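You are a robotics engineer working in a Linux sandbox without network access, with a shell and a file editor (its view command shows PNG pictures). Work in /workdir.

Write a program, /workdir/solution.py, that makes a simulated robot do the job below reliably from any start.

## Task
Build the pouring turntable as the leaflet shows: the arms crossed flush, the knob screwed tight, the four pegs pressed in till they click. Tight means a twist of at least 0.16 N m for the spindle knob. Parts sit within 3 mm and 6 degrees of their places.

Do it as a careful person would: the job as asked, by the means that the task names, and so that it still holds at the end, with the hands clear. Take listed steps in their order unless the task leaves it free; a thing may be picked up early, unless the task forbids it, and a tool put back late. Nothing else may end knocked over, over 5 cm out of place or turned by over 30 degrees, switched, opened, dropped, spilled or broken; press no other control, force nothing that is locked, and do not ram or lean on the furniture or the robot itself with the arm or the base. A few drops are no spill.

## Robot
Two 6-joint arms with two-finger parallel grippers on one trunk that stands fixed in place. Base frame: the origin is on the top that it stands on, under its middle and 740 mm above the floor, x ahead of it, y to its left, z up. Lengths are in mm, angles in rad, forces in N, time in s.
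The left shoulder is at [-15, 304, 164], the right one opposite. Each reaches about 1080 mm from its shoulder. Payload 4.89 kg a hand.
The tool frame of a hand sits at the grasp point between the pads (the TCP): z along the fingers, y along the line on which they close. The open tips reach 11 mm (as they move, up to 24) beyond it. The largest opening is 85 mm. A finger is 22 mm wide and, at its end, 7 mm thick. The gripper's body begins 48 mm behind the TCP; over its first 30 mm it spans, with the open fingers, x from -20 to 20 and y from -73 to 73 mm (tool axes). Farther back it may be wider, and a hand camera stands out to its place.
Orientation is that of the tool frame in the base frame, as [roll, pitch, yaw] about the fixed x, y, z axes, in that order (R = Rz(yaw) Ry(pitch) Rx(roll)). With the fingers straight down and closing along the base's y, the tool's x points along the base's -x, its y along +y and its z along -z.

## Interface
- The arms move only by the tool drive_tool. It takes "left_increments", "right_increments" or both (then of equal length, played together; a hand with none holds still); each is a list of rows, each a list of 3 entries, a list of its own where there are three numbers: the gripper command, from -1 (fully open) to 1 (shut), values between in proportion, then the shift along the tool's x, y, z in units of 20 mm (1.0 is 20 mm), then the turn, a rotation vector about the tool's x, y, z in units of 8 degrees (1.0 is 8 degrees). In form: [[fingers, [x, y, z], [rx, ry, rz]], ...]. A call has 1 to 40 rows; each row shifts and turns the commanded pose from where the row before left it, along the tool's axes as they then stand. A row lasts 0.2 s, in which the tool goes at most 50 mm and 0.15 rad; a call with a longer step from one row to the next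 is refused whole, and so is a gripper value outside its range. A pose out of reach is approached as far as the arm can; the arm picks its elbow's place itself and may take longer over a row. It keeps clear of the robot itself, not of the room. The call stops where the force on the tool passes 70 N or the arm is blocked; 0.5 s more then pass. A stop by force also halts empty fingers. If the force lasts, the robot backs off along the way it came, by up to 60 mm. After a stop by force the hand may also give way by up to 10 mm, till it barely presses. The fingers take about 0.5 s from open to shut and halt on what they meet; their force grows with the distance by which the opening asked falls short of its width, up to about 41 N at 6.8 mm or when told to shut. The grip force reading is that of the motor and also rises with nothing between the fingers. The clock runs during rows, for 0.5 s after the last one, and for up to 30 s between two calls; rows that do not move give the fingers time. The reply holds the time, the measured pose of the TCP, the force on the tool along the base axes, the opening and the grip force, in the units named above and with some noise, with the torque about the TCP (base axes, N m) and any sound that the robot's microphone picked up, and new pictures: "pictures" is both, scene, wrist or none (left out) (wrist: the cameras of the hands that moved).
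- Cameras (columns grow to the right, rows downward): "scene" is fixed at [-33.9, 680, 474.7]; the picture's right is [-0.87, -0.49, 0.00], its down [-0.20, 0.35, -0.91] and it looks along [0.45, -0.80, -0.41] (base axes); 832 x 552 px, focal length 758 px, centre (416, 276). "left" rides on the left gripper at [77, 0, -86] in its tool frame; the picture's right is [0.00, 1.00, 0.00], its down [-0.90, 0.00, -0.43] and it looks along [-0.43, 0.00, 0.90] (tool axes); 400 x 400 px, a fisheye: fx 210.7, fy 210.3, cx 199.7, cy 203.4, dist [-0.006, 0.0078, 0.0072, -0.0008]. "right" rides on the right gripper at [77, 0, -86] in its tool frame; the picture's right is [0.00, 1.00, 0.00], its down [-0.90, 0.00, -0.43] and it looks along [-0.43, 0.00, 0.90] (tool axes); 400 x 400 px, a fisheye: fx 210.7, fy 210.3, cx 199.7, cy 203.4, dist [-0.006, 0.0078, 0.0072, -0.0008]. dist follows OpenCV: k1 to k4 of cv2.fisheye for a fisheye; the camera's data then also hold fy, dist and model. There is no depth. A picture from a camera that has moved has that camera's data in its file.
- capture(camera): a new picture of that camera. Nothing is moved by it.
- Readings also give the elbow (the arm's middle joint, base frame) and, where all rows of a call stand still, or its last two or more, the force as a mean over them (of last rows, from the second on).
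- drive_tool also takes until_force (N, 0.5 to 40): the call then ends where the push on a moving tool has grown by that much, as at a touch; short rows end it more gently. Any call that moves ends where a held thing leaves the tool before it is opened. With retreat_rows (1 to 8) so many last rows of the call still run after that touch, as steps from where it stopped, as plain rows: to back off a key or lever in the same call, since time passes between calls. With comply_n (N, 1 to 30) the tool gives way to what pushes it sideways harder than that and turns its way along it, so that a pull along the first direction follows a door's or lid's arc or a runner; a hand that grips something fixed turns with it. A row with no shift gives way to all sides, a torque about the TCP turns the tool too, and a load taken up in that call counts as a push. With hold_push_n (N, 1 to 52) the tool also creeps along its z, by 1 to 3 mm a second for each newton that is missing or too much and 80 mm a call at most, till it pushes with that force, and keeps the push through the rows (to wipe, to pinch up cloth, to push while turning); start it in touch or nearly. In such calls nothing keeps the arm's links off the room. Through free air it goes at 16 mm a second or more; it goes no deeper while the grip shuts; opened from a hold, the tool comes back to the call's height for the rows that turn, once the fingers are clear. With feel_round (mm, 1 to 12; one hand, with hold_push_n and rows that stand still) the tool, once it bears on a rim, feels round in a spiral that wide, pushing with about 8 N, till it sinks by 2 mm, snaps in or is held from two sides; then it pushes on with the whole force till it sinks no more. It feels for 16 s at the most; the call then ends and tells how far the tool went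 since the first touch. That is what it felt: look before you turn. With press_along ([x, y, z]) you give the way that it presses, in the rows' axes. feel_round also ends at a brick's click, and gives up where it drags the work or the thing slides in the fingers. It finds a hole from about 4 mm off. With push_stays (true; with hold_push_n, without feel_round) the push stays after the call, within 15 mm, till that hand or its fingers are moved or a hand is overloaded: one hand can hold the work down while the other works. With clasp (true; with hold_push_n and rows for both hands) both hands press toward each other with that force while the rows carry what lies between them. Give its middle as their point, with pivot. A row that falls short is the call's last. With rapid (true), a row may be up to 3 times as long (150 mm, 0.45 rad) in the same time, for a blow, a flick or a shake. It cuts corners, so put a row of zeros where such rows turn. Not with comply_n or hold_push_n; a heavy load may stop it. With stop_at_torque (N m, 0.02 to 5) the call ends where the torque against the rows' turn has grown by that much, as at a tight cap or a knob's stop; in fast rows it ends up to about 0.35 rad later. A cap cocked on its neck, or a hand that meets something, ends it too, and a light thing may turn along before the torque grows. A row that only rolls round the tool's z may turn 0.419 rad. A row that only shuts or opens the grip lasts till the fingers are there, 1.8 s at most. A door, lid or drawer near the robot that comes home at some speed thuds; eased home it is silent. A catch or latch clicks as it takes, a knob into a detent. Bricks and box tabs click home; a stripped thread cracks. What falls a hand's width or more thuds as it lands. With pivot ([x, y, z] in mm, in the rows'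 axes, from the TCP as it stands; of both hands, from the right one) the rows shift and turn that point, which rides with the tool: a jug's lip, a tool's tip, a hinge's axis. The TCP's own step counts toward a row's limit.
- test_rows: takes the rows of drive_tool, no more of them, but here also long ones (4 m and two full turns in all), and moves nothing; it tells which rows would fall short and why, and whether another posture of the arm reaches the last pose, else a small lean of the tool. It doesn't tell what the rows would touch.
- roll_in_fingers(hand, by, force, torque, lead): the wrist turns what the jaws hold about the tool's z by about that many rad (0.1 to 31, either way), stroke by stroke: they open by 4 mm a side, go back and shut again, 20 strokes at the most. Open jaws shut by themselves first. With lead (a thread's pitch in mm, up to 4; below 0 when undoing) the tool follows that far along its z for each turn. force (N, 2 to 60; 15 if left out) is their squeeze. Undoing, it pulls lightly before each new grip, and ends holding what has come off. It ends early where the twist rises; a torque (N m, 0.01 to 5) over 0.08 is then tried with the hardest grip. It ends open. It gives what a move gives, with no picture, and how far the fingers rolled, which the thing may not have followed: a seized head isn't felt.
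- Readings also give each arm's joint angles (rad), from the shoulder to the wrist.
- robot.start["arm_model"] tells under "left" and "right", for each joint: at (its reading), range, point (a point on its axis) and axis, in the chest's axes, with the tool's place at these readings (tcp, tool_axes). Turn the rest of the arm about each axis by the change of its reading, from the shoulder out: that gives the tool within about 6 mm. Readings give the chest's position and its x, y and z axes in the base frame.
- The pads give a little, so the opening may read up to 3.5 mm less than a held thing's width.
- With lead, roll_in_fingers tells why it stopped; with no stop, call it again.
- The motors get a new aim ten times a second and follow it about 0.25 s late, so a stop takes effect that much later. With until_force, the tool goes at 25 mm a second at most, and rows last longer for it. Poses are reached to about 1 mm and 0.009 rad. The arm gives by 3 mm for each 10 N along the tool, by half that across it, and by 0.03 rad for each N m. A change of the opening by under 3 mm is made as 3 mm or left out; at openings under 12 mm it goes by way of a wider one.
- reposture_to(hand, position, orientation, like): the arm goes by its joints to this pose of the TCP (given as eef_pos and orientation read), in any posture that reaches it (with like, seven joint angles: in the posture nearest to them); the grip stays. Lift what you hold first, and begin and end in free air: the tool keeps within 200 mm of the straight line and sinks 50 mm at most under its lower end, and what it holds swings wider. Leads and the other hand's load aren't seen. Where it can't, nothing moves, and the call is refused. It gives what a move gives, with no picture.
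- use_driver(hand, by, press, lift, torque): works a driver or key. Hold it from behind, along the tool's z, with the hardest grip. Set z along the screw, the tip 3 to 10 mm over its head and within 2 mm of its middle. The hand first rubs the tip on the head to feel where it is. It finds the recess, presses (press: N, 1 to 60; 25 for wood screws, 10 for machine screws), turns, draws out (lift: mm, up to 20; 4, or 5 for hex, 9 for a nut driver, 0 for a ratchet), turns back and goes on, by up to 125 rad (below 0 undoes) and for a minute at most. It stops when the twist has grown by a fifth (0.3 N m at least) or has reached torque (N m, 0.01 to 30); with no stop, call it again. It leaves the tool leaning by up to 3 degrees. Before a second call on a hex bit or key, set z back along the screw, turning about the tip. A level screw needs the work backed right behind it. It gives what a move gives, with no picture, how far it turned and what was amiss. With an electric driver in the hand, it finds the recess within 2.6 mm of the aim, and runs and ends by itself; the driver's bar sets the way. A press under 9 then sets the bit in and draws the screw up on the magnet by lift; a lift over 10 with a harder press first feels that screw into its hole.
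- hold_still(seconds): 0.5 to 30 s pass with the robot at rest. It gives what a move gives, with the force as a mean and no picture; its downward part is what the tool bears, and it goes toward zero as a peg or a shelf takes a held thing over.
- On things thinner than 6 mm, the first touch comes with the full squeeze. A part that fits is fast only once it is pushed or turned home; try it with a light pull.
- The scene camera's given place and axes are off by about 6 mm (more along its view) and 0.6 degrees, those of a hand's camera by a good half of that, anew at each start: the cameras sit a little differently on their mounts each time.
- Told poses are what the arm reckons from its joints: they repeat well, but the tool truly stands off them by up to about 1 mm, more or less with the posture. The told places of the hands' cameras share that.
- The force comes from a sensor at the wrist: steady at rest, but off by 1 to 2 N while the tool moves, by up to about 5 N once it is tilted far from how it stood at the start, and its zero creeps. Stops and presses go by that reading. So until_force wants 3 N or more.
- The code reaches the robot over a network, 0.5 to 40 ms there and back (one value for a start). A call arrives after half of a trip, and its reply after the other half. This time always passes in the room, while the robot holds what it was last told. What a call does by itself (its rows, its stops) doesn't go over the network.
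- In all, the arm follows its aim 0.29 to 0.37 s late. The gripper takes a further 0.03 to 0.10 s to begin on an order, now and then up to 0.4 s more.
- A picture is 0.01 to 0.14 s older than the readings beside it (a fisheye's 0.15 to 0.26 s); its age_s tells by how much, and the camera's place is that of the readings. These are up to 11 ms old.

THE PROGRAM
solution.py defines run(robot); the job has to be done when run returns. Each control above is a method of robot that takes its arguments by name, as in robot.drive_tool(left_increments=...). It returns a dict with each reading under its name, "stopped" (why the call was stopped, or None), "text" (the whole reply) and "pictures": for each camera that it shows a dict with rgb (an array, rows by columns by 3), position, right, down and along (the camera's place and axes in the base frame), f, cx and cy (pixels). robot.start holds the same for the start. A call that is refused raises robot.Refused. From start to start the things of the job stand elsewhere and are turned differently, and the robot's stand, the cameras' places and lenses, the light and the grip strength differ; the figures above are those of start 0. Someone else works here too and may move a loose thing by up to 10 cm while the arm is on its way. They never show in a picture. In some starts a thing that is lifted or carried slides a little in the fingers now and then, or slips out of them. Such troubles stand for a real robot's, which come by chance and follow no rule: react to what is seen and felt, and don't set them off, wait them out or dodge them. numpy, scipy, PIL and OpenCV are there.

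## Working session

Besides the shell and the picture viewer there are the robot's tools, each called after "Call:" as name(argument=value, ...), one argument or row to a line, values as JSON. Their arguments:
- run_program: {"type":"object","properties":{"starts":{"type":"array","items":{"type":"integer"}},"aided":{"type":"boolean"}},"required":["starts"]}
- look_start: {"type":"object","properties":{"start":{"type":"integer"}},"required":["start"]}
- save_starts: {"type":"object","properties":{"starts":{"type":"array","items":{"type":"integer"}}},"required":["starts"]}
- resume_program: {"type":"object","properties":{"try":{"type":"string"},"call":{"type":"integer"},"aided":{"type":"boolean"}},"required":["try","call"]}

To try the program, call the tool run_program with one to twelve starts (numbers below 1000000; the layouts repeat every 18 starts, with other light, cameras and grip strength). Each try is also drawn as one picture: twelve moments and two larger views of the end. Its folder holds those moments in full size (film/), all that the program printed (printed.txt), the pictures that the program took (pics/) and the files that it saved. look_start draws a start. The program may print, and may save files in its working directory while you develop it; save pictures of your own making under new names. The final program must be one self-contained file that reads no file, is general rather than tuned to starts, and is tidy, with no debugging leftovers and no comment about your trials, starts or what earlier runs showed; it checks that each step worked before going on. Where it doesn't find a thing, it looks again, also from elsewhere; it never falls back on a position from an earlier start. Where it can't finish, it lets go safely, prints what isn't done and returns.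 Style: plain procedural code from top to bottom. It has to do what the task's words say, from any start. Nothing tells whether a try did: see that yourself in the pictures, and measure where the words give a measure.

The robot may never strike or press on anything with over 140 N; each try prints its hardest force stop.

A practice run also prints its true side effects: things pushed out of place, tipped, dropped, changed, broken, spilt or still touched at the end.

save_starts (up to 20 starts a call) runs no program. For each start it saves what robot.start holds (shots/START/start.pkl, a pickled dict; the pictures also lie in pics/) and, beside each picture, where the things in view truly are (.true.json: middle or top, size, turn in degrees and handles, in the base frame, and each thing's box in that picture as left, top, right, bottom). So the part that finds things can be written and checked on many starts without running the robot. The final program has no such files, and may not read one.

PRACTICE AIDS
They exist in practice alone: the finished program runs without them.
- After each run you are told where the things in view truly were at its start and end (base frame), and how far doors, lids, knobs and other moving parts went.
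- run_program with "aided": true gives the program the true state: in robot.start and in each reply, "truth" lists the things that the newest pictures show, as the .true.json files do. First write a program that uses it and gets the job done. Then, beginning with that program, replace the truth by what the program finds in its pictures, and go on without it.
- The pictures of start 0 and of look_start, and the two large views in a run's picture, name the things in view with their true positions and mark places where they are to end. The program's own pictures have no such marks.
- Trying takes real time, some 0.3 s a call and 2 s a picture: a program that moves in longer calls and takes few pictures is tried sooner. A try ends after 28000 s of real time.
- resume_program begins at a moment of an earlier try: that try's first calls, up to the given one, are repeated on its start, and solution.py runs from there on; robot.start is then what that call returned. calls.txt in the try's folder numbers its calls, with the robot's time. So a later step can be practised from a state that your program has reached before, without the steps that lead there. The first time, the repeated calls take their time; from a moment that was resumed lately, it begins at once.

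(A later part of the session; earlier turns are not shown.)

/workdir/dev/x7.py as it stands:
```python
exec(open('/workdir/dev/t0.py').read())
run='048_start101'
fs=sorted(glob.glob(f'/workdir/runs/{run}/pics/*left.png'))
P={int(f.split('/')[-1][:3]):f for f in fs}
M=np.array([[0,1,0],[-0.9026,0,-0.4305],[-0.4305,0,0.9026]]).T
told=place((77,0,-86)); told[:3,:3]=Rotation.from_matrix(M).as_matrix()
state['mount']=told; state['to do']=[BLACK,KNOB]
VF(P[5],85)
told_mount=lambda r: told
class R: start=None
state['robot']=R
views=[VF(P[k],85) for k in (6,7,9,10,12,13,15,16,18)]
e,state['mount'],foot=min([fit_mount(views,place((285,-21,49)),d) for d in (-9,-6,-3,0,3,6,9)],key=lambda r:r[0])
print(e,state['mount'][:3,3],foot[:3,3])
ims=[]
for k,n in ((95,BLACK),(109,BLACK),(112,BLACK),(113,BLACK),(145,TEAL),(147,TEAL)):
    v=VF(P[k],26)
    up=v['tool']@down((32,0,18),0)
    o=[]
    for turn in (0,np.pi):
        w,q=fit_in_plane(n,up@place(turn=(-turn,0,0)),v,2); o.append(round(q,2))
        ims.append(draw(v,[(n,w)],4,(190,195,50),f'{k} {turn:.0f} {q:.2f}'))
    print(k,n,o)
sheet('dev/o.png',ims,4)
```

```bash
cd /workdir && cat src/d_find.py && cat src/c_motion.py
```

```text
# ---------------------------------------------------------------- finding things

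def lookout(spot, **options):
    return look(way_to(down(spot[:3], spot[3])), **options)


def view_middle(view, z):
    """The point at height z in the middle of the picture's free part."""
    eye = camera_place(view)
    ray = eye[:3, :3] @ (0, -0.3, 1)
    return eye[:3, 3] + ray * (z - eye[2, 3]) / ray[2]


def best_fit(name, guesses, view, slack, search):
    """The best of the fits from some guesses; the knob's eight corners may point any way."""
    if name == KNOB:
        guesses = [guess @ place(turn=(0, 0, turn)) for guess in guesses for turn in np.radians([0, 15, 30])]
        slack = (*slack[:5], 0.2)
    return max((fit(name, guess, [view], slack, search) for guess in guesses), key=lambda result: result[1])


def fit_in_plane(name, guess, view, search=5):
    """Fits a part that has guess's height and lean, within some pixels of guess."""
    if name not in ARMS:
        return best_fit(name, [guess], view, (5, 5, 0, 0, 0, 0), search)
    slack = (5, 5, 0, 0, 0, 0.06)
    best, level = (guess, 0.0), levelled(guess)
    for side, turn in itertools.product((0, -7, 7), (0, -0.05, 0.05)):
        where = fit(name, level @ place((0, side, 0), (0, 0, turn)) @ inverse(level) @ guess, [view], slack, search)[0]
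        found = fit(name, slid_along(view, name, where, 16 * search), [view], slack, 0)
        best = max(best, found, key=lambda result: result[1])
        if best[1] > 0.8:
            break
    return best


def fit_lying(guess, view, search):
    """Fits a peg that lies on its side, on the line of sight to the head of guess."""
    head = peg_head(guess)
    ray = camera_place(view)[:3, 3] - head
    guesses = [place(head + ray * (z - head[2]) / ray[2], (0, 0, yaw)) @ place((0, PEG_HEAD, 0), (np.pi / 2, 0, 0))
               for z in (10, 23) for yaw in np.arange(8) * np.pi / 8]
    return best_fit(PEG, guesses, view, (5, 5, 4, 0.05, 0, 0.3), search)


def fit_loose(name, guess, view, search=5):
    """Fits a part near guess: lying as guess does, or else askew or on its side if that explains much more."""
    where, quality = fit_in_plane(name, guess, view, search)
    colour = coloured(view, name, where)
    if quality > 0.8 or colour < 0.15:
        return where, quality
    level = levelled(where)
    ray = camera_place(view)[:3, 3] - level[:3, 3]
    leans = circle(0, 0.3, 0, 6)
    if name in ARMS:
        leans = [(roll, 0, 0) for roll in (-0.75, -0.3, 0.3, 0.75)] + [(0, -0.08, 0), (0, 0.08, 0)]
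    guesses = [shifted(level, ray * rise / ray[2]) @ place(turn=lean) for rise in (0, 8, 20) for lean in leans]
    on_side = at_height(levelled(guess), TRAY_FLOOR + SIZE[name][1] / 2)
    fits = [fit_in_plane(name, on_side @ place(turn=(roll, 0, 0)), view, search)
            for roll in (-np.pi / 2, np.pi / 2) if name in ARMS]
    slack = (5, 5, 6, 0.2, 0.05, 0.06) if name in ARMS else (5, 5, 6, 0.2, 0.2, 0)
    fits.append(best_fit(name, [where] + guesses + [result[0] for result in fits], view, slack, search))
    if name == PEG:
        fits.append(fit_lying(where, view, search))
    askew, better = max(fits, key=lambda result: result[1])
    likely = better > max(quality + 0.12, 0.7) and askew[2, 3] > 0 and coloured(view, name, askew) > colour - 0.3
    return (askew, better) if likely else (where, quality)


def behind_set_peg(view, where):
    """Whether the line of sight to a place passes through a peg that already stands in its hole."""
    eye = camera_place(view)[:3, 3]
    ray = (where[:3, 3] - eye) / np.linalg.norm(where[:3, 3] - eye)
    pegs = [at_height(find_hole(quarter), SEAT[PEG]) for quarter in range(len(state['to do']) - 1, 3)]
    return any(np.linalg.norm(np.cross(ray, peg_head(peg) - eye)) < 20 for peg in pegs)


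def spot_parts(view, name, least):
    """The places of the parts of one kind that show in a view with some least quality, the surest first."""
    height = SIZE[name][2]
    floor = RACK_FLOOR if name == PEG else TRAY_FLOOR
    top = RIMS[name][-1][1] if name in RIMS else height / 2
    found = []
    for guess in candidates(view, name, view_middle(view, floor + height / 2 + top), 200):
        if behind_set_peg(view, guess):
            continue
        fitting = fit_loose if name == state['to do'][0] and not found else fit_in_plane
        where, quality = fitting(name, shifted(guess, (0, 0, -top)), view)
        if quality > least and coloured(view, name, where) > (0.3 if name in ARMS else 0.6):
            found.append((quality, where))
    kept = []
    for _, where in sorted(found, key=lambda item: -item[0]):
        if all(distance(where, other) > 12 for other in kept):
            kept.append(where)
    return kept


def note_parts(view, lenient):
    """Takes in where the loose parts lie that show in a view; if lenient, the next part may show poorly."""
    for name in dict.fromkeys(state['to do']):
        noted = state['loose'][name]
        found = [where for where in spot_parts(view, name, 0.48 if lenient and name == state['to do'][0] else 0.62)
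                 if np.linalg.norm(where[:2, 3] - state['foot'][:2, 3]) > 20]
        if name == PEG:
            state['loose'][name] = found + [old for old in noted if all(distance(old, new) > 12 for new in found)]
        elif found and all(in_sight(view, old[:3, 3]) for old in noted):
            state['loose'][name] = found[:1]


def find_part(name):
    """Takes a part's place from the notes, or else looks for it, beginning near where it was last seen."""
    near = state['last seen'].get(name, LOOKOUTS[1 if name in ARMS else 2][:2])
    spots = sorted(LOOKOUTS, key=lambda spot: np.linalg.norm(np.subtract(spot[:2], near)))
    for lenient, spot in itertools.product((False, True), spots):
        if state['loose'][name]:
            break
        note_parts(lookout(spot, opening=85), lenient)
    if not state['loose'][name]:
        raise Unfinished(f"the {name} can't be found")
    where = state['loose'][name].pop(0)
    state['last seen'][name] = where[:2, 3]
    return where


def find_foot():
    for spot in LOOKOUTS:
        view = lookout(spot)
        for guess in candidates(view, FOOT, view_middle(view, 12), 200):
            where, quality = fit(FOOT, at_height(guess, 49), [view], (10, 10, 10, 0, 0, 0))
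            if quality > 0.6 and coloured(view, FOOT, where) > 0.4:
                state['foot'] = at_height(where, 49)
                return
    raise Unfinished("the foot can't be found")


def calibrate_camera():
    """Looks at the foot from all round to learn how the camera sits on the hand."""
    for _ in range(3):
        state['mount'] = told_mount(state['robot'].start)
        find_foot()
        views = []
        for yaw, lean, reach, side in ((0, 0, 120, 0), (-1, 0, 200, 0), (-1.6, -0.35, 125, 0), (-2, 0.3, 150, 0),
                                       (-3, 0, 125, 0), (-2, 0, 125, 50), (-1, 0, 125, -50), (0, 0, 200, 0),
                                       (1, 0, 130, 0)):
            goal = down((*state['foot'][:2, 3], 0), yaw, lean) @ place((0, side, -reach))
            views.append(look([goal]))
        fits = [fit_mount(views, state['foot'], depth) for depth in (-9, -6, -3, 0, 3, 6, 9)]
        error, state['mount'], state['foot'] = min(fits, key=lambda result: result[0])
        if error < 0.28:
            return
    raise Unfinished("the hand's camera can't be calibrated")


def see_foot(view):
    """Brings the foot's place up to date; tells whether it shows where it was."""
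    where, quality = fit(FOOT, state['foot'], [view], (4, 4, 0, 0, 0, 0), 6)
    if quality > 0.45:
        state['foot'] = where
    return quality > 0.45


# ---------------------------------------------------------------- moving

def tool():
    return tool_place(state['reading'])


def down(position, yaw, lean=0.0):
    """A place of the tool with the fingers down. At yaw 0 the camera is on the robot's side."""
    return place(position, (0, 0, yaw)) @ np.diag([-1.0, 1, -1, 1]) @ place(turn=(0, lean, 0))


def at_height(where, z):
    return shifted(where, (0, 0, z - where[2, 3]))


def wrap(angle, period=2 * np.pi):
    return (angle + period / 2) % period - period / 2


def hand_yaw(where):
    return np.arctan2(-where[0, 1], where[1, 1])


def wrist_angle(where):
    """The left arm's last joint with the hand at a place."""
    x, y = where[:2, 3] - SWING_AXIS['left']
    return wrap(hand_yaw(where) - np.arctan2(y, x) - np.arcsin(WRIST_OFFSET / np.hypot(x, y)))


def grip_command(opening):
    return float(np.clip(1 - 2 * opening / 85, -1, 1))


def rows_through(start, goals, opening, step, turn=0.14, hand='left'):
    """Rows along straight lines through the goals, turning the way that the wrist's range allows."""
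    rows = []
    for goal in goals:
        spin = wrap(hand_yaw(goal) - hand_yaw(start))
        if hand == 'left':
            spin += 2 * np.pi * round((wrist_angle(goal) - wrist_angle(start) - spin) / (2 * np.pi))
        rest = Rotation.from_matrix((inverse(place(turn=(0, 0, spin)) @ start) @ goal)[:3, :3]).as_rotvec()
        shift = goal[:3, 3] - start[:3, 3]
        count = int(np.ceil(max(np.linalg.norm(shift) / step, (abs(spin) + np.linalg.norm(rest)) / turn, 1)))
        before = start
        for share in np.arange(1, count + 1) / count:
            after = place(turn=(0, 0, share * spin)) @ start @ place(turn=share * rest)
            after[:3, 3] = start[:3, 3] + share * shift
            change, before = inverse(before) @ after, after
            rotation = Rotation.from_matrix(change[:3, :3]).as_rotvec(degrees=True)
            rows.append([grip_command(opening), (change[:3, 3] / 20).tolist(), (rotation / 8).tolist()])
        start = goal
    return rows


def move(goals, opening=None, step=40, rest=1, loaded=False, **options):
    """Drives the left hand through the goals and rests for some rows; gives the last reply.

    A loaded hand stands off its aim, so it goes on from that aim and not from where it is.
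    """
    if opening is not None:
        state['opening'] = opening
    start = state['aim'] if loaded else tool()
    rows = rows_through(start, goals, state['opening'], step)
    rows += [[grip_command(state['opening']), [0, 0, 0], [0, 0, 0]]] * rest
    for first in range(0, len(rows), 40):
        last = first + 40 >= len(rows)
        asked = {key: value for key, value in options.items() if last or key != 'pictures'}
        state['reading'] = state['robot'].drive_tool(left_increments=rows[first:first + 40], **asked)
        if state['reading']['stopped']:
            break
    ended_early = state['reading']['stopped'] or 'hold_push_n' in options
    state['aim'] = tool() if ended_early else (goals[-1] if goals else start)
    return state['reading']


def distance(first, second):
    return np.linalg.norm(first[:3, 3] - second[:3, 3])


def look(goals=(), rest=2, **options):
    """Goes through the goals, lets the hand come to rest and gives its camera's view."""
    reading = move(list(goals), rest=rest, pictures='wrist', **options)
    if 'left' not in (reading['pictures'] or {}):
        reading = {**reading, 'pictures': state['robot'].capture(camera='left')['pictures']}
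    return make_view(reading)


def way_to(goal):
    """Goals that lead the hand to a place at a height that clears everything on the table."""
    here = tool()
    if np.linalg.norm(here[:2, 3] - goal[:2, 3]) < 8 and abs(wrap(hand_yaw(here) - hand_yaw(goal))) < 0.2:
        return [goal]
    height = max(TRAVEL, min(here[2, 3], goal[2, 3]))
    return ([at_height(here, height)] * int(here[2, 3] < height - 5)
            + [at_height(goal, height)] * int(goal[2, 3] < height - 5) + [goal])


def reachable(goals):
    if any(abs(wrist_angle(goal)) > 2.9 for goal in goals):
        return False
    rows = rows_through(tool(), goals, state['opening'], step=120, turn=0.5)
    return 'would fall short' not in state['robot'].test_rows(left_increments=rows[:40])['text']


def move_right(goals, opening=85, step=48, rest=0):
    """Drives the right hand through the goals; tells whether it got there."""
    rows = rows_through(tool_place(state['reading'], 'right'), goals, opening, step, hand='right')
    rows += [[grip_command(opening), [0, 0, 0], [0, 0, 0]]] * rest
    for first in range(0, len(rows), 40):
        state['reading'] = state['robot'].drive_tool(right_increments=rows[first:first + 40])
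        if state['reading']['stopped']:
            return False
    return True


def way_out(hand):
    """Goals that bring a hand which stands behind the leaflet's top edge over it to the front."""
    start = tool_place(state['reading'], hand)
    if start[0, 3] < LEAFLET_X or abs(start[1, 3]) > LEAFLET_Y:
        return []
    raised = at_height(start, max(start[2, 3], OVER_LEAFLET))
    return [raised, shifted(raised, (LEAFLET_X - 50 - start[0, 3], 0, 0))]


def swing_right_arm(last):
    """Swings the right arm round, fingers down, till its first joint stands at an angle."""
    start = tool_place(state['reading'], 'right')
    first = state['reading']['right_joint angles'][0]
    goals = [down((*start[:2, 3], 235), hand_yaw(start))]
    for angle in np.linspace(first, last, 11)[1:]:
        xy = SWING_AXIS['right'] + apply(place(turn=(0, 0, angle)), (430, WRIST_OFFSET, 0))[:2]
        goals.append(down((*xy, 235), hand_yaw(start) + angle - first))
    move_right(goals)
```

```bash
cd /workdir && ls runs | tail -30 && sed -n 165,200p runs/062_start142/calls.txt 2>/dev/null | cut -c1-260; cat dev/x12.py; cat dev/res.py; cat dev/wrap.py
```

```text
058_start88
059_start1003
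060_start124
060_start125
060_start126
060_start127
060_start128
060_start129
060_start130
060_start131
060_start132
060_start133
060_start134
060_start135
061_start124
061_start130
062_start136
062_start137
062_start138
062_start139
062_start140
062_start141
062_start142
062_start143
062_start144
062_start145
062_start146
062_start147
063_start142
064_start142
165 348.7 s drive_tool
166 349.7 s drive_tool
167 351.3 s drive_tool
168 352.8 s drive_tool
169 352.8 s test_rows
170 356.4 s drive_tool
171 357.3 s drive_tool
172 359.4 s drive_tool
173 360.4 s drive_tool
174 362.1 s drive_tool
175 363.4 s drive_tool
176 367.1 s drive_tool
177 368.7 s drive_tool
178 370.2 s drive_tool
179 371.3 s drive_tool
180 390.8 s roll_in_fingers
181 392.9 s roll_in_fingers
182 395.1 s roll_in_fingers
183 397.2 s roll_in_fingers
184 399.3 s roll_in_fingers
185 401.5 s roll_in_fingers
186 403.1 s drive_tool
187 404.4 s drive_tool
188 407.0 s drive_tool
exec(open('/workdir/dev/x7.py').read().split("ims=[]")[0])
open('/workdir/dev/_r.py','w').write(f'''
def _run(robot):
    order=[BEARING,HUB,BLACK,TEAL,COLLAR,KNOB,PEG]
    state.update({{'robot':robot,'reading':robot.start,'opening':85,'white':np.array({state['white'].tolist()}),'cross':-np.pi/4,
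      'to do':[BLACK,TEAL,COLLAR,KNOB,PEG,PEG,PEG,PEG],'loose':{{n:[] for n in order}},'last seen':{{}},'mount':np.array({state['mount'].tolist()}),'foot':place({foot[:3,3].tolist()})}})
    state['aim']=tool(); state['taken at']={{BLACK:grip_at(BLACK,place((327,320,12)),-0.14)}}
    while state['to do']:
        name = state['to do'][0]
        if not any(fit_part(name) for _ in range(6)):
            raise Unfinished(name)
        state['to do'].pop(0)
    check_pegs()
    move(way_to(down(REST, 0)))
''')
# res.py RUN CALL body.py -> dev/_r.py : restores the state and runs body()
exec(open('/workdir/dev/t0.py').read())
run,k=sys.argv[1],int(sys.argv[2]); C=load(run); c=C[k]
foot=[TR(C[i],FOOT) for i in C if i<=k and TR(C[i],FOOT)][-1][0]['centre']
blk=[TR(C[i],BLACK) for i in C if i<=k and TR(C[i],BLACK) and TR(C[i],BLACK)[0]['centre'][2]>60]
cross=np.radians((blk[-1][0]['yaw']+135)%180-135) if blk else -np.pi/4
HOME={m:[(TR(C[i],m)[0]['centre'],TR(C[i],m)[0]['yaw']) for i in sorted(C) if TR(C[i],m)][0] for m in ARMS}
gap=c['left_finger_gap']; n=c['todo'][0]
open('/workdir/dev/_r.py','w').write(f'''
HOME={HOME}
def _run(robot):
    order=[BEARING,HUB,BLACK,TEAL,COLLAR,KNOB,PEG]
    state.update({{'robot':robot,'reading':robot.start,'opening':{0 if abs(gap-SIZE[n][1]+1)<3 else gap},'white':np.array({c['white'].tolist()}),'cross':{cross},
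      'to do':{c['todo']},'loose':{{n:[] for n in order}},'last seen':{{}},'mount':np.array({c['mount'].tolist()}),'foot':place({foot})}})
    state['aim']=tool(); state['taken at']={{n:tool() for n in order}}
    body()
'''+open(sys.argv[3]).read())

# ======== practice wrapper
import sys, pickle, time as _time, traceback, functools
np.set_printoptions(suppress=True, precision=2, linewidth=250)
_LOG=open('log.txt','w'); _CALLS=[]; _DEPTH=[0]
def log(*a): print('  '*_DEPTH[0]+' '.join(str(x) for x in a),file=_LOG,flush=True)
def _fmt(x):
    if isinstance(x,np.ndarray) and x.shape==(4,4):
        return f"<{x[0,3]:.1f},{x[1,3]:.1f},{x[2,3]:.1f} h{np.degrees(heading(x)):.1f} t{np.degrees(tilt(x)):.1f}>"
    if isinstance(x,dict): return 'view' if 'lens' in x else 'dict'
    if isinstance(x,(list,tuple)): return '['+', '.join(_fmt(v) for v in x)+']'
    if isinstance(x,(float,np.floating)): return f'{x:.2f}'
    return str(x)
def _trace(name,enter=False):
    f=globals()[name]
    def g(*a,**k):
        if enter: log('>>',name,_fmt(a))
        _DEPTH[0]+=1
        try: r=f(*a,**k)
        finally: _DEPTH[0]-=1
        log('<<' if enter else '==',name,'' if enter else _fmt(a),'->',_fmt(r)); return r
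    globals()[name]=g
class _Proxy:
    def __init__(s,r): s.r=r; s.start=r.start; s.Refused=r.Refused; s.n=0; s.pics=0
    def __getattr__(s,name):
        f=getattr(s.r,name)
        def g(**k):
            r=f(**k); s.n+=1
            if name=='test_rows':
                log(f'#{s.n} test_rows',r['text'][:160].replace('\n',' ')); return r
            extra=[l[:100].replace('(left hand): the force on the tool changed by as much as was asked; the commanded p','') for l in r['text'].split('\n') if l and not l.startswith(('left_','right_','chest','clock','left joints','right joints','picture','truth'))]
            opts={a:(len(b) if 'incr' in a else b) for a,b in k.items()}
            if 'left_eef_pos' in r:
                T=tool_place(r)
                log(f"#{s.n} {name[:5]} {list(opts.values())} t{r['clock']:.0f} {r['left_eef_pos']} y{np.degrees(hand_yaw(T)):.1f} F{r['left_force']} gap{r['left_finger_gap']}",*extra)
                if 'right_increments' in k: log(f"     R {r['right_eef_pos']} F{r['right_force']} gap{r['right_finger_gap']} q{r['right_joint angles']} elbow{r['right_elbow']}")
            rec={a:b for a,b in r.items() if a not in('pictures',)}; rec.update(call=s.n,kind=name,opts=opts,mount=state.get('mount'),white=state.get('white'),todo=list(state.get('to do',[])))
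            for cam,p in (r.get('pictures') or {}).items():
                s.pics+=1; rec['pic']={a:b for a,b in p.items() if a!='rgb'}; rec['png']=cv2.imencode('.png',np.asarray(p['rgb']))[1]
                if r.get('truth') and state.get('to do') and 'left_eef_pos' in r:
                    for t in r['truth']:
                        n={'spindle foot':FOOT,'spindle knob':KNOB,'canvas peg':PEG}.get(t['name'],t['name'])
                        if n==state['to do'][0] and np.linalg.norm(np.subtract(t['centre'],T[:3,3]))<(130 if n!=PEG else 70):
                            log('     truth',n,t['centre'],'yaw',t['yaw'],'tilt',t['tilt'],'in tool',apply(inverse(T),t['centre']).round(1))
            _CALLS.append(rec); return r
        return g
for _n in ('fit_part','pick_up','reach_round','put_back','draw_clear','turn_over','stand_up','turn_cross','thread_on','screw_on_knob','set_peg','enter_hole','press_home','calibrate_camera','hover_over_spindle'): _trace(_n,True)
for _n in globals().get('_TRACED',('see_held','see_foot','see_arm','choose_yaw','spot_parts','shows_seated','choose_twist','find_part','righting_turn')): _trace(_n)
_bf=best_fit
def best_fit(name,guesses,view,slack,search):
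    r=_bf(name,guesses,view,slack,search)
    if 'spot_parts' not in [sys._getframe(i).f_code.co_name for i in (2,3,4)]: log('   fit',sys._getframe(1).f_code.co_name,name,_fmt(r),'col %.2f'%coloured(view,name,r[0]))
    return r
_fu=fit_in_plane
def fit_in_plane(name,guess,view,*a):
    r=_fu(name,guess,view,*a)
    if a and name in ARMS: log('   fit upright',name,_fmt(r),'col %.2f'%coloured(view,name,r[0]))
    return r
_fl=fit_loose
def fit_loose(name,guess,view,*a):
    r=_fl(name,guess,view,*a)
    if a or tilt(r[0])>0.01: log('   fit loose',name,_fmt(r),'col %.2f'%coloured(view,name,r[0]))
    return r
_run=run
def run(robot):
    p=_Proxy(robot)
    try: _run(p)
    except Exception: log(traceback.format_exc()); print(traceback.format_exc()[-900:])
    log('mount',state['mount'][:3,3]); print('left',state['to do'],'clock',state['reading']['clock'],'calls',p.n,'pics',p.pics)
    pickle.dump(_CALLS,open('calls.pkl','wb'))
```

```bash
cd /workdir && cat src/b_vision.py; cat dev/x23.py
```

```text
# ---------------------------------------------------------------- pictures

def told_mount(reading):
    """The hand camera's place in the tool's frame, as the robot tells it."""
    picture = reading['pictures']['left']
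    camera = place(picture['position'])
    axes = np.array([picture['right'], picture['down'], picture['along']], float).T
    camera[:3, :3] = Rotation.from_matrix(axes).as_matrix()
    return inverse(tool_place(reading)) @ camera


def table_colour(rgb):
    """The colour of the table, the brightest thing in a picture. Overexposed pixels don't count for its hue."""
    pixels = rgb[20:230, 20:380].reshape(-1, 3)
    sound = pixels[pixels.max(1) < 248]
    hue = np.median(sound[sound.sum(1) >= np.percentile(sound.sum(1), 80)], 0)
    return hue * np.percentile(pixels.sum(1), 75) / hue.sum()


def make_view(reading):
    """What is needed of a reply's hand picture: its lens, the tool, colours and gradients."""
    picture = reading['pictures']['left']
    rgb = cv2.GaussianBlur(np.asarray(picture['rgb'], np.float32), (0, 0), 0.6)
    if state['white'] is None:
        state['white'] = table_colour(rgb)
    slopes = [cv2.Scharr(rgb, -1, dx, 1 - dx, scale=1 / 32) for dx in (1, 0)]
    return {'lens': picture, 'rgb': rgb, 'slopes': slopes, 'tool': tool_place(reading),
            'gap': reading['left_finger_gap']}


def camera_place(view, mount=None):
    return view['tool'] @ (state['mount'] if mount is None else mount)


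def project(view, points, mount=None):
    local = apply(inverse(camera_place(view, mount)), points)
    lens = view['lens']
    off_axis = np.hypot(local[..., 0], local[..., 1]) + 1e-9
    angle = np.arctan2(off_axis, local[..., 2])
    bent = angle * (1 + sum(k * angle ** (2 * i + 2) for i, k in enumerate(lens['dist'])))
    return local[..., :2] * (bent / off_axis)[..., None] * [lens['f'], lens['fy']] + [lens['cx'], lens['cy']]


def in_sight(view, points):
    """Which points lie in the picture and not behind the gripper."""
    pixels = project(view, points)
    inside = (np.abs(pixels - 200).max(-1) < 195) & (np.linalg.norm(pixels - 200, axis=-1) < 212)
    to_tool = inverse(view['tool'])
    eye, local = apply(to_tool, camera_place(view)[:3, 3]), apply(to_tool, points)
    run = np.maximum(eye[0] - local[..., 0], 1e-6)
    for face in (12, 0, -12):
        share = (eye[0] - face) / run
        y, z = (eye[i] + share * (local[..., i] - eye[i]) for i in (1, 2))
        finger = (np.abs(y) > view['gap'] / 2 - 1.5) & (np.abs(y) < view['gap'] / 2 + 45 - z)
        palm = z < np.where(np.abs(y) > 7, -25, -53)
        inside &= ~((share < 1.02) & (z < finger_reach(view['gap']) + 2) & (finger | palm))
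    return inside


def finger_reach(opening):
    """How far the fingertips stand out beyond the TCP."""
    return np.interp(opening, [20, 40, 56, 70, 85], [24, 22.5, 20, 16.5, 11.5])


def sample(image, pixels):
    count = pixels.size // 2
    block = np.resize(pixels.astype(np.float32), (count // 256 + 1, 256, 2))
    return cv2.remap(image, block, None, cv2.INTER_CUBIC).reshape(-1, 3)[:count].reshape(*pixels.shape[:-1], 3)


def likeness(name, rgb):
    """How much a colour, taken against the table's, is that of the part: 0 to 1."""
    logs = np.log(np.maximum(rgb, 4) / state['white'])
    red, blue, light = logs[..., 0] - logs[..., 1], logs[..., 2] - logs[..., 1], logs.mean(-1)

    def ramp(value, none, full):
        return np.clip((value - none) / (full - none), 0, 1)

    grey = ramp(np.hypot(red + 0.03, blue - 0.05), 0.3, 0.18)
    if name == FOOT:
        return ramp(blue, 0.12, 0.2) * ramp(light, -0.25, -0.5) * ramp(red, -0.5, -0.3)
    if name == TEAL:
        return ramp(red, -0.25, -0.45) * ramp(blue, 0.35, 0.22)
    if name == HUB:
        return ramp(blue, -0.18, -0.35) * ramp(red, 0.6, 0.45) * ramp(red, -0.3, -0.18)
    if name == PEG:
        return ramp(red, 0.35, 0.55) * ramp(blue, -0.1, -0.25)
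    if name == BEARING:
        return ramp(red, 0.08, 0.3) * ramp(blue + 0.3 * red, -0.15, -0.02)
    if name == COLLAR:
        return grey * ramp(light, -1.0, 0.2)
    return grey * ramp(light, -0.4, -1.2)


def top_view(view, name, middle, half, step):
    """The part's likeness over a level square about middle, and that square's points."""
    ticks = np.arange(-half, half + step / 2, step)
    points = np.stack(np.broadcast_arrays(ticks[None, :], ticks[:, None], 0.0), -1) + middle
    seen = in_sight(view, points)
    return likeness(name, sample(view['rgb'], project(view, points))) * seen, seen, points


def candidates(view, name, middle, half):
    """The likeliest places of an upright part at middle's height, within half of middle."""
    length, width, _ = SIZE[name]
    step = 3 if width > 60 or name in ARMS else 1.5
    border = int((length / 2 + 12) / step)
    image, seen, points = top_view(view, name, middle, half + border * step, step)
    image, seen = image.astype(np.float32), seen.astype(np.float32)
    y, x = np.mgrid[-border:border + 1, -border:border + 1] * step
    yaws = np.radians(np.arange(-90, 90, 3)) if name in ARMS else [0.0]
    scores = []
    for yaw in yaws:
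        along, across = x * np.cos(yaw) + y * np.sin(yaw), y * np.cos(yaw) - x * np.sin(yaw)
        if name in ARMS:
            outside = np.maximum(np.abs(along) - length / 2, np.abs(across) - width / 2)
        else:
            outside = np.hypot(x, y) - width / 2
        body = (outside < -1) & ((np.hypot(x, y) > 7) | (name not in (BEARING, COLLAR)))
        zones = [body, (outside > 3) & (outside < 11)]
        if name == COLLAR:
            zones[1] = zones[1] + 12.0 * (np.hypot(x, y) < 4.5)
        means = []
        for zone in zones:
            kernel = (zone / zone.sum()).astype(np.float32)
            means.append(cv2.filter2D(image, -1, kernel) / np.maximum(cv2.filter2D(seen, -1, kernel), 0.6))
        scores.append((means[0] - means[1])[border:-border, border:-border])
    best, which = np.max(scores, 0), np.argmax(scores, 0)
    peaks = np.argwhere((best >= cv2.dilate(best, np.ones((9, 9)))) & (best > 0.08))
    peaks = sorted(map(tuple, peaks), key=lambda peak: -best[peak])[:6]
    return [place(points[border:, border:][peak], (0, 0, yaws[which[peak]])) for peak in peaks]


# ---------------------------------------------------------------- fitting a part's edges

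def edge_points(name, eye):
    """Points on the edges that show from eye, and the edges' directions, in the part's frame."""
    if name == TEAL:
        return [values * TURNED_OVER for values in edge_points(BLACK, eye * TURNED_OVER)]
    half = np.array(SIZE[name]) / 2
    if name == BLACK:
        corners = np.array([(x, y, z) for x in (-1, 1) for y in (-1, 1) for z in (-1, 1)]) * half
    else:
        corners = np.vstack([circle(0, radius, z, 8 if name == KNOB else 72) for radius, z in RIMS[name]])
    look = corners.mean(0) - eye
    side = np.linalg.svd(look[None])[2][1:]
    flat = (corners - eye) @ side.T / ((corners - eye) @ look)[:, None]
    loop = corners[cv2.convexHull((flat * 1e5).astype(np.float32), returnPoints=False).ravel()]
    steps = np.roll(loop, -1, 0) - loop
    ends = np.cumsum(np.linalg.norm(steps, axis=1))
    count = 120 if half[0] > 60 else 56
    stations = (np.arange(count) + 0.5) * ends[-1] / count
    index = np.searchsorted(ends, stations)
    directions = [steps[index] / np.linalg.norm(steps[index], axis=1)[:, None]]
    points = [loop[index] + steps[index] - directions[0] * (ends[index] - stations)[:, None]]
    if name in (BEARING, COLLAR):
        points, directions = [points[0][::3]], [directions[0][::3]]
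    for x, radius, z in CIRCLES.get(name, []) if abs(eye[2]) > half[2] + 0.2 * np.hypot(*eye[:2]) else []:
        points.append(circle(x, radius, np.sign(eye[2]) * z, 24))
        directions.append(np.cross([0, 0, 1], circle(0, 1, 0, 24)))
    walls = (-NOTCH / 2, NOTCH / 2)
    if name == BLACK and eye[2] > half[2]:
        points.append([(x, y, half[2]) for x in walls for y in np.linspace(-10, 10, 8)])
        directions.append([(0, 1, 0)] * 16)
    if name == BLACK and abs(eye[1]) > 1.5 * abs(eye[2]):
        points.append([(x, np.sign(eye[1]) * half[1], z) for x in walls for z in np.linspace(2, 7, 8)])
        directions.append([(0, 0, 1)] * 16)
    points = np.vstack(points)
    if name == BLACK:
        points[(np.abs(points[:, 0]) < NOTCH / 2) & (points[:, 2] > 0), 2] = 0
    return points, np.vstack(directions)


def edge_normals(view, points, directions):
    """The pixels of points on edges, and the edges' normals in the picture."""
    pixels = project(view, points)
    along = project(view, points + 0.1 * directions) - pixels
    return pixels, along[:, ::-1] * [1, -1] / (np.linalg.norm(along, axis=1)[:, None] + 1e-9)


def edge_strength(view, pixels, normals):
    """The colour's slope across the edges, less that along them, at rows of pixels for each."""
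    right, down = (sample(slope, pixels) for slope in view['slopes'])
    x, y = normals[:, None, :1], normals[:, None, 1:]
    return np.linalg.norm(right * x + down * y, axis=-1), np.linalg.norm(right * y - down * x, axis=-1)


def match_edges(view, name, where, reach, search=0):
    """Pairs the edge points with the picture's edges within reach, after the best common shift."""
    points, directions = edge_points(name, apply(inverse(where), camera_place(view)[:3, 3]))
    keep = in_sight(view, apply(where, points))
    if name in ARMS and KNOB not in state['to do']:
        keep &= np.abs(points[:, 0]) > 30
    points = points[keep]
    pixels, normals = edge_normals(view, apply(where, points), directions[keep] @ where[:3, :3].T)
    if len(points) < 12:
        return points[:0], pixels[:0], normals[:0], np.zeros(0, bool)
    if search:
        shifts = np.mgrid[-search:search + 1, -search:search + 1].reshape(2, -1).T
        across, along = edge_strength(view, pixels[:, None] + shifts, normals)
        score = (np.maximum(across - along, 0) / (across + 8)).mean(0)
        pixels = pixels + shifts[np.argmax(score - 0.002 * np.linalg.norm(shifts, axis=1))]
    offsets = np.arange(-reach - 0.25, reach + 0.3, 0.25)
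    across, along = edge_strength(view, pixels[:, None] + offsets[:, None] * normals[:, None], normals)
    peak = (across[:, 1:-1] >= across[:, :-2]) & (across[:, 1:-1] > across[:, 2:])
    merit = peak * across[:, 1:-1] / (across[:, 1:-1] + 8) * np.exp(-0.3 * (offsets[1:-1] / reach) ** 2)
    rows, best = np.arange(len(points)), merit.argmax(1) + 1
    before, top, after = (across[rows, best + i] for i in (-1, 0, 1))
    offset = offsets[best] + 0.125 * np.clip((before - after) / (before - 2 * top + after - 1e-9), -1, 1)
    clear = peak[rows, best - 1] & (top > 3) & (top > 1.3 * along[rows, best])
    return points, pixels + offset[:, None] * normals, normals, clear


def edge_errors(view, where, match, mount=None):
    points, pixels, normals, _ = match
    return ((project(view, apply(where, points), mount) - pixels) * normals).sum(1)


def fit(name, guess, views, slack, search=5):
    """The place near guess that best explains the edges, and the share of them that it explains.

    slack tells how far the place may shift along and turn about level axes that follow its heading.
    """
    slack, change, where = np.array(slack, float), np.zeros(6), guess
    free, level = slack > 0, levelled(guess)
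    lean = inverse(level) @ guess

    def moved(values):
        change[free] = values * slack[free]
        return level @ place(change[:3], change[3:]) @ lean

    def errors(values):
        found = np.concatenate([edge_errors(view, moved(values), match)[match[3]]
                                for view, match in zip(views, matches)])
        softened = np.sign(found) * scale * np.sqrt(np.log1p((found / scale) ** 2))
        return np.concatenate([softened / (0.08 * np.sqrt(len(found))), values])

    values = np.zeros(free.sum())
    for reach, scale, shift in ((2.5, 1.5, search), (2.0, 0.6, 0), (1.25, 0.35, 0)):
        matches = [match_edges(view, name, where, reach, shift) for view in views]
        if sum(match[3].sum() for match in matches) < 12:
            return guess, 0.0
        values = least_squares(errors, values, max_nfev=25, xtol=1e-4, ftol=1e-4).x
        where = moved(values)
    good = [match[3] & (np.abs(edge_errors(view, where, match)) < 0.8) for view, match in zip(views, matches)]
    return where, float(np.concatenate(good).mean())


def slid_along(view, name, where, reach):
    """An arm's place shifted along it to where its holes and ends show best."""
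    points, directions = edge_points(name, apply(inverse(where), camera_place(view)[:3, 3]))
    crosswise = np.abs(directions[:, 0]) < 0.98
    shifts = np.arange(-reach, reach + 0.1, 0.5)[:, None] * [1, 0, 0]
    tried = apply(where, points[crosswise] + shifts[:, None]).reshape(-1, 3)
    pixels, normals = edge_normals(view, tried, np.tile(directions[crosswise] @ where[:3, :3].T, (len(shifts), 1)))
    across, along = edge_strength(view, pixels[:, None], normals)
    scores = (np.maximum(across - along, 0) / (across + 5))[:, 0] * in_sight(view, tried)
    return where @ place(shifts[scores.reshape(len(shifts), -1).mean(1).argmax()])


def coloured(view, name, where):
    """The mean likeness over the part's upper face, or over the middle of a peg's head."""
    if name in ARMS:
        points = apply(shifted(where, (0, 0, SIZE[name][2] / 2)), np.linspace([-100, 0, 0], [100, 0, 0], 20))
    else:
        radius, z = (6, PEG_HEAD) if name == PEG else RIMS[name][-1]
        points = apply(where, circle(0, 0.7 * radius, z, 20))
    points = points[in_sight(view, points)]
    return float(likeness(name, sample(view['rgb'], project(view, points))).mean()) if len(points) > 3 else 0.0


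def notch_evidence(view, where):
    """Over 0 if an arm shows its notch's wall, a broad band darker than the faces beside it; under 0 if not."""
    def brightness(x, z):
        points = apply(where, [(x, y, z) for y in (-10, -8, 8, 10)])
        return np.median(sample(view['rgb'], project(view, points)).sum(1))

    return 0.8 - min(max(brightness(x, 2.5), brightness(x, 5.5)) / min(brightness(x - 3, 0), brightness(x + 3, 8))
                     for x in NOTCH / 2 + np.arange(-7, 7.1, 0.5))


def fit_mount(views, foot, depth):
    """How the hand camera sits on the tool, from views of the foot's rim and a guess of depth.

    Gives the edges' mean error in pixels (1 at most), the camera's place in the tool's frame and the foot's place.
    """
    scale = np.array([3, 3, 5, 0.01, 0.01, 0.01, 10, 10])
    told = told_mount(state['robot'].start)

    def places(values):
        values = values * scale
        return told @ place(values[:3], values[3:6]), shifted(foot, [*values[6:], 0])

    def errors(values):
        mount, where = places(values)
        found = [edge_errors(view, where, match, mount)[match[3]] for view, match in zip(views, matches)]
        return np.concatenate(found + [0.3 * values])

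    values = np.array([0, 0, depth, 0, 0, 0, 0, 0]) / scale
    for reach, search in ((3, 10), (2.5, 0), (1.5, 0)):
        state['mount'], where = places(values)
        matches = [match_edges(view, FOOT, where, reach, search) for view in views]
        values = least_squares(errors, values, loss='soft_l1', f_scale=0.3).x
    mount, where = places(values)
    misses = [np.where(match[3], edge_errors(view, where, match, mount), 1) for view, match in zip(views, matches)]
    return float(np.minimum(np.abs(np.concatenate(misses)), 1).mean()), mount, where
exec(open('/workdir/dev/x20.py').read().split("if __name__")[0])
def roll(w): return np.degrees(np.arcsin(w[2,1]))
def both(name,w0,A):
    w,q=fit_loose(name,w0,A,10)
    level=levelled(fit_in_plane(name,w0,A,10)[0]); ray=camera_place(A)[:3,3]-level[:3,3]
    g=[shifted(level,ray*rise/ray[2])@place(turn=(0,p,0)) for rise in (0,8,20) for p in (-0.08,0.08)]
    p,qp=best_fit(name,g,A,(5,5,6,0,0.05,0.06),10)
    return f'{show(w)} roll {roll(w):.0f} q{q:.2f} | pitched {show(p)} q{qp:.2f}'
P=prep('062_start142',(340,29,49))
for a in (105,116,126,138,148,158):
    A=VF(P+'%03d_left.png'%a,40)
    print(a,both(TEAL,levelled(at_height(A['tool']@down((32,0,63),0),12)),A))
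seen=set()
for run,k,c,t in pickle.load(open('/workdir/dev/askew.pkl','rb')):
    key=(run,t['tilt']//6)
    if key in seen: continue
    seen.add(key); A=VC(c)
    print(run,k,t['centre'],t['tilt'],both(c['todo'][0],levelled(at_height(A['tool']@down((32,0,63),0),12)),A))
```

```bash
cd /workdir && ls runs/063_start142 runs/064_start142 runs/062_start142 | head -60; cat runs/063_start142/printed.txt | head -60; echo ------; cat runs/064_start142/printed.txt | head -80; cat dev/allpics.py
```

```text
runs/062_start142:
calls.txt
film
film.png
pics
printed.txt
solution.py

runs/063_start142:
calls.txt
film
film.png
pics
printed.txt
solution.py

runs/064_start142:
calls.txt
film
film.png
pics
printed.txt
solution.py
clock: 390.8|left_eef_pos: [338.7, 30.0, 145.5]|left_orientation: [3.14, 0.014, 3.048]|left_force: [-0.3, 0.0, 0.4]|left_mean force: [0.22, 0.02, 3.49]|left_torque: [0.02, -0.03, 0.0]|left_finger_gap: 0.0|left_finger_force: 18.8|fingers rolled: 2.443|strokes: 2|stopped: the grip shut on nothing
[([340.0, 29.0, 109.0], 0, 2.0)]
taken
[([340.0, 29.0, 109.0], 0, 2.0)]
clock: 392.9|left_eef_pos: [338.7, 29.9, 145.5]|left_orientation: [3.14, 0.014, 3.048]|left_force: [-0.4, -0.1, 0.3]|left_mean force: [-0.35, -0.17, 0.21]|left_torque: [0.0, -0.05, 0.01]|left_finger_gap: 0.0|left_finger_force: 18.6|fingers rolled: 0.0|strokes: 0|stopped: the jaws are shut, and hold nothing
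[([340.0, 29.0, 109.0], 0, 2.0)]
clock: 395.1|left_eef_pos: [338.7, 29.9, 145.5]|left_orientation: [3.14, 0.014, 3.048]|left_force: [-0.5, -0.2, 0.3]|left_mean force: [-0.35, -0.2, 0.23]|left_torque: [0.03, -0.06, 0.01]|left_finger_gap: 0.0|left_finger_force: 18.7|fingers rolled: 0.0|strokes: 0|stopped: the jaws are shut, and hold nothing
[([340.0, 29.0, 109.0], 0, 2.0)]
taken
[([340.0, 29.0, 109.0], 0, 2.0)]
------
clock: 371.3|left_eef_pos: [340.2, 29.1, 140.1]|left_orientation: [3.133, 0.007, 2.349]|left_force: [-0.7, -0.1, 0.5]|left_torque: [0.04, -0.1, 0.02]|left_finger_gap: 35.9|left_finger_force: 20.2|left joints allow a turn about the tool's z of: [2.793, -3.142]|stopped in row 3 (left hand): the force on the tool changed by as much as was asked; the commanded pose now lies on the row's line, as far along as the tool got
[([341.0, 29.0, 110.0], 5, 143.0)]
clock: 372.1|left_eef_pos: [340.2, 29.1, 140.1]|left_orientation: [3.133, 0.007, 2.349]|left_force: [-0.4, -0.1, 0.2]|left_mean force: [-0.52, 0.0, 0.44]|left_torque: [0.04, -0.05, 0.01]|left_finger_gap: 35.9|left_finger_force: 19.7|left joints allow a turn about the tool's z of: [2.793, -3.142]
[([341.0, 29.0, 110.0], 5, 143.0)]
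import sys,glob,cv2,numpy as np,json,os
run=sys.argv[1]; lo=int(sys.argv[2]); hi=int(sys.argv[3]); out=sys.argv[4]
fs=[f for f in sorted(glob.glob(f'runs/{run}/pics/*_left.png')) if lo<=int(os.path.basename(f)[:3])<=hi]
ims=[]
for f in fs:
    im=cv2.resize(cv2.imread(f)[:330],(200,165),interpolation=cv2.INTER_AREA); cv2.putText(im,os.path.basename(f)[:3],(2,14),0,0.5,(0,255,0),1); ims.append(im)
while len(ims)%9: ims.append(ims[0]*0)
cv2.imwrite(out,np.vstack([np.hstack(ims[i:i+9]) for i in range(0,len(ims),9)]))
```

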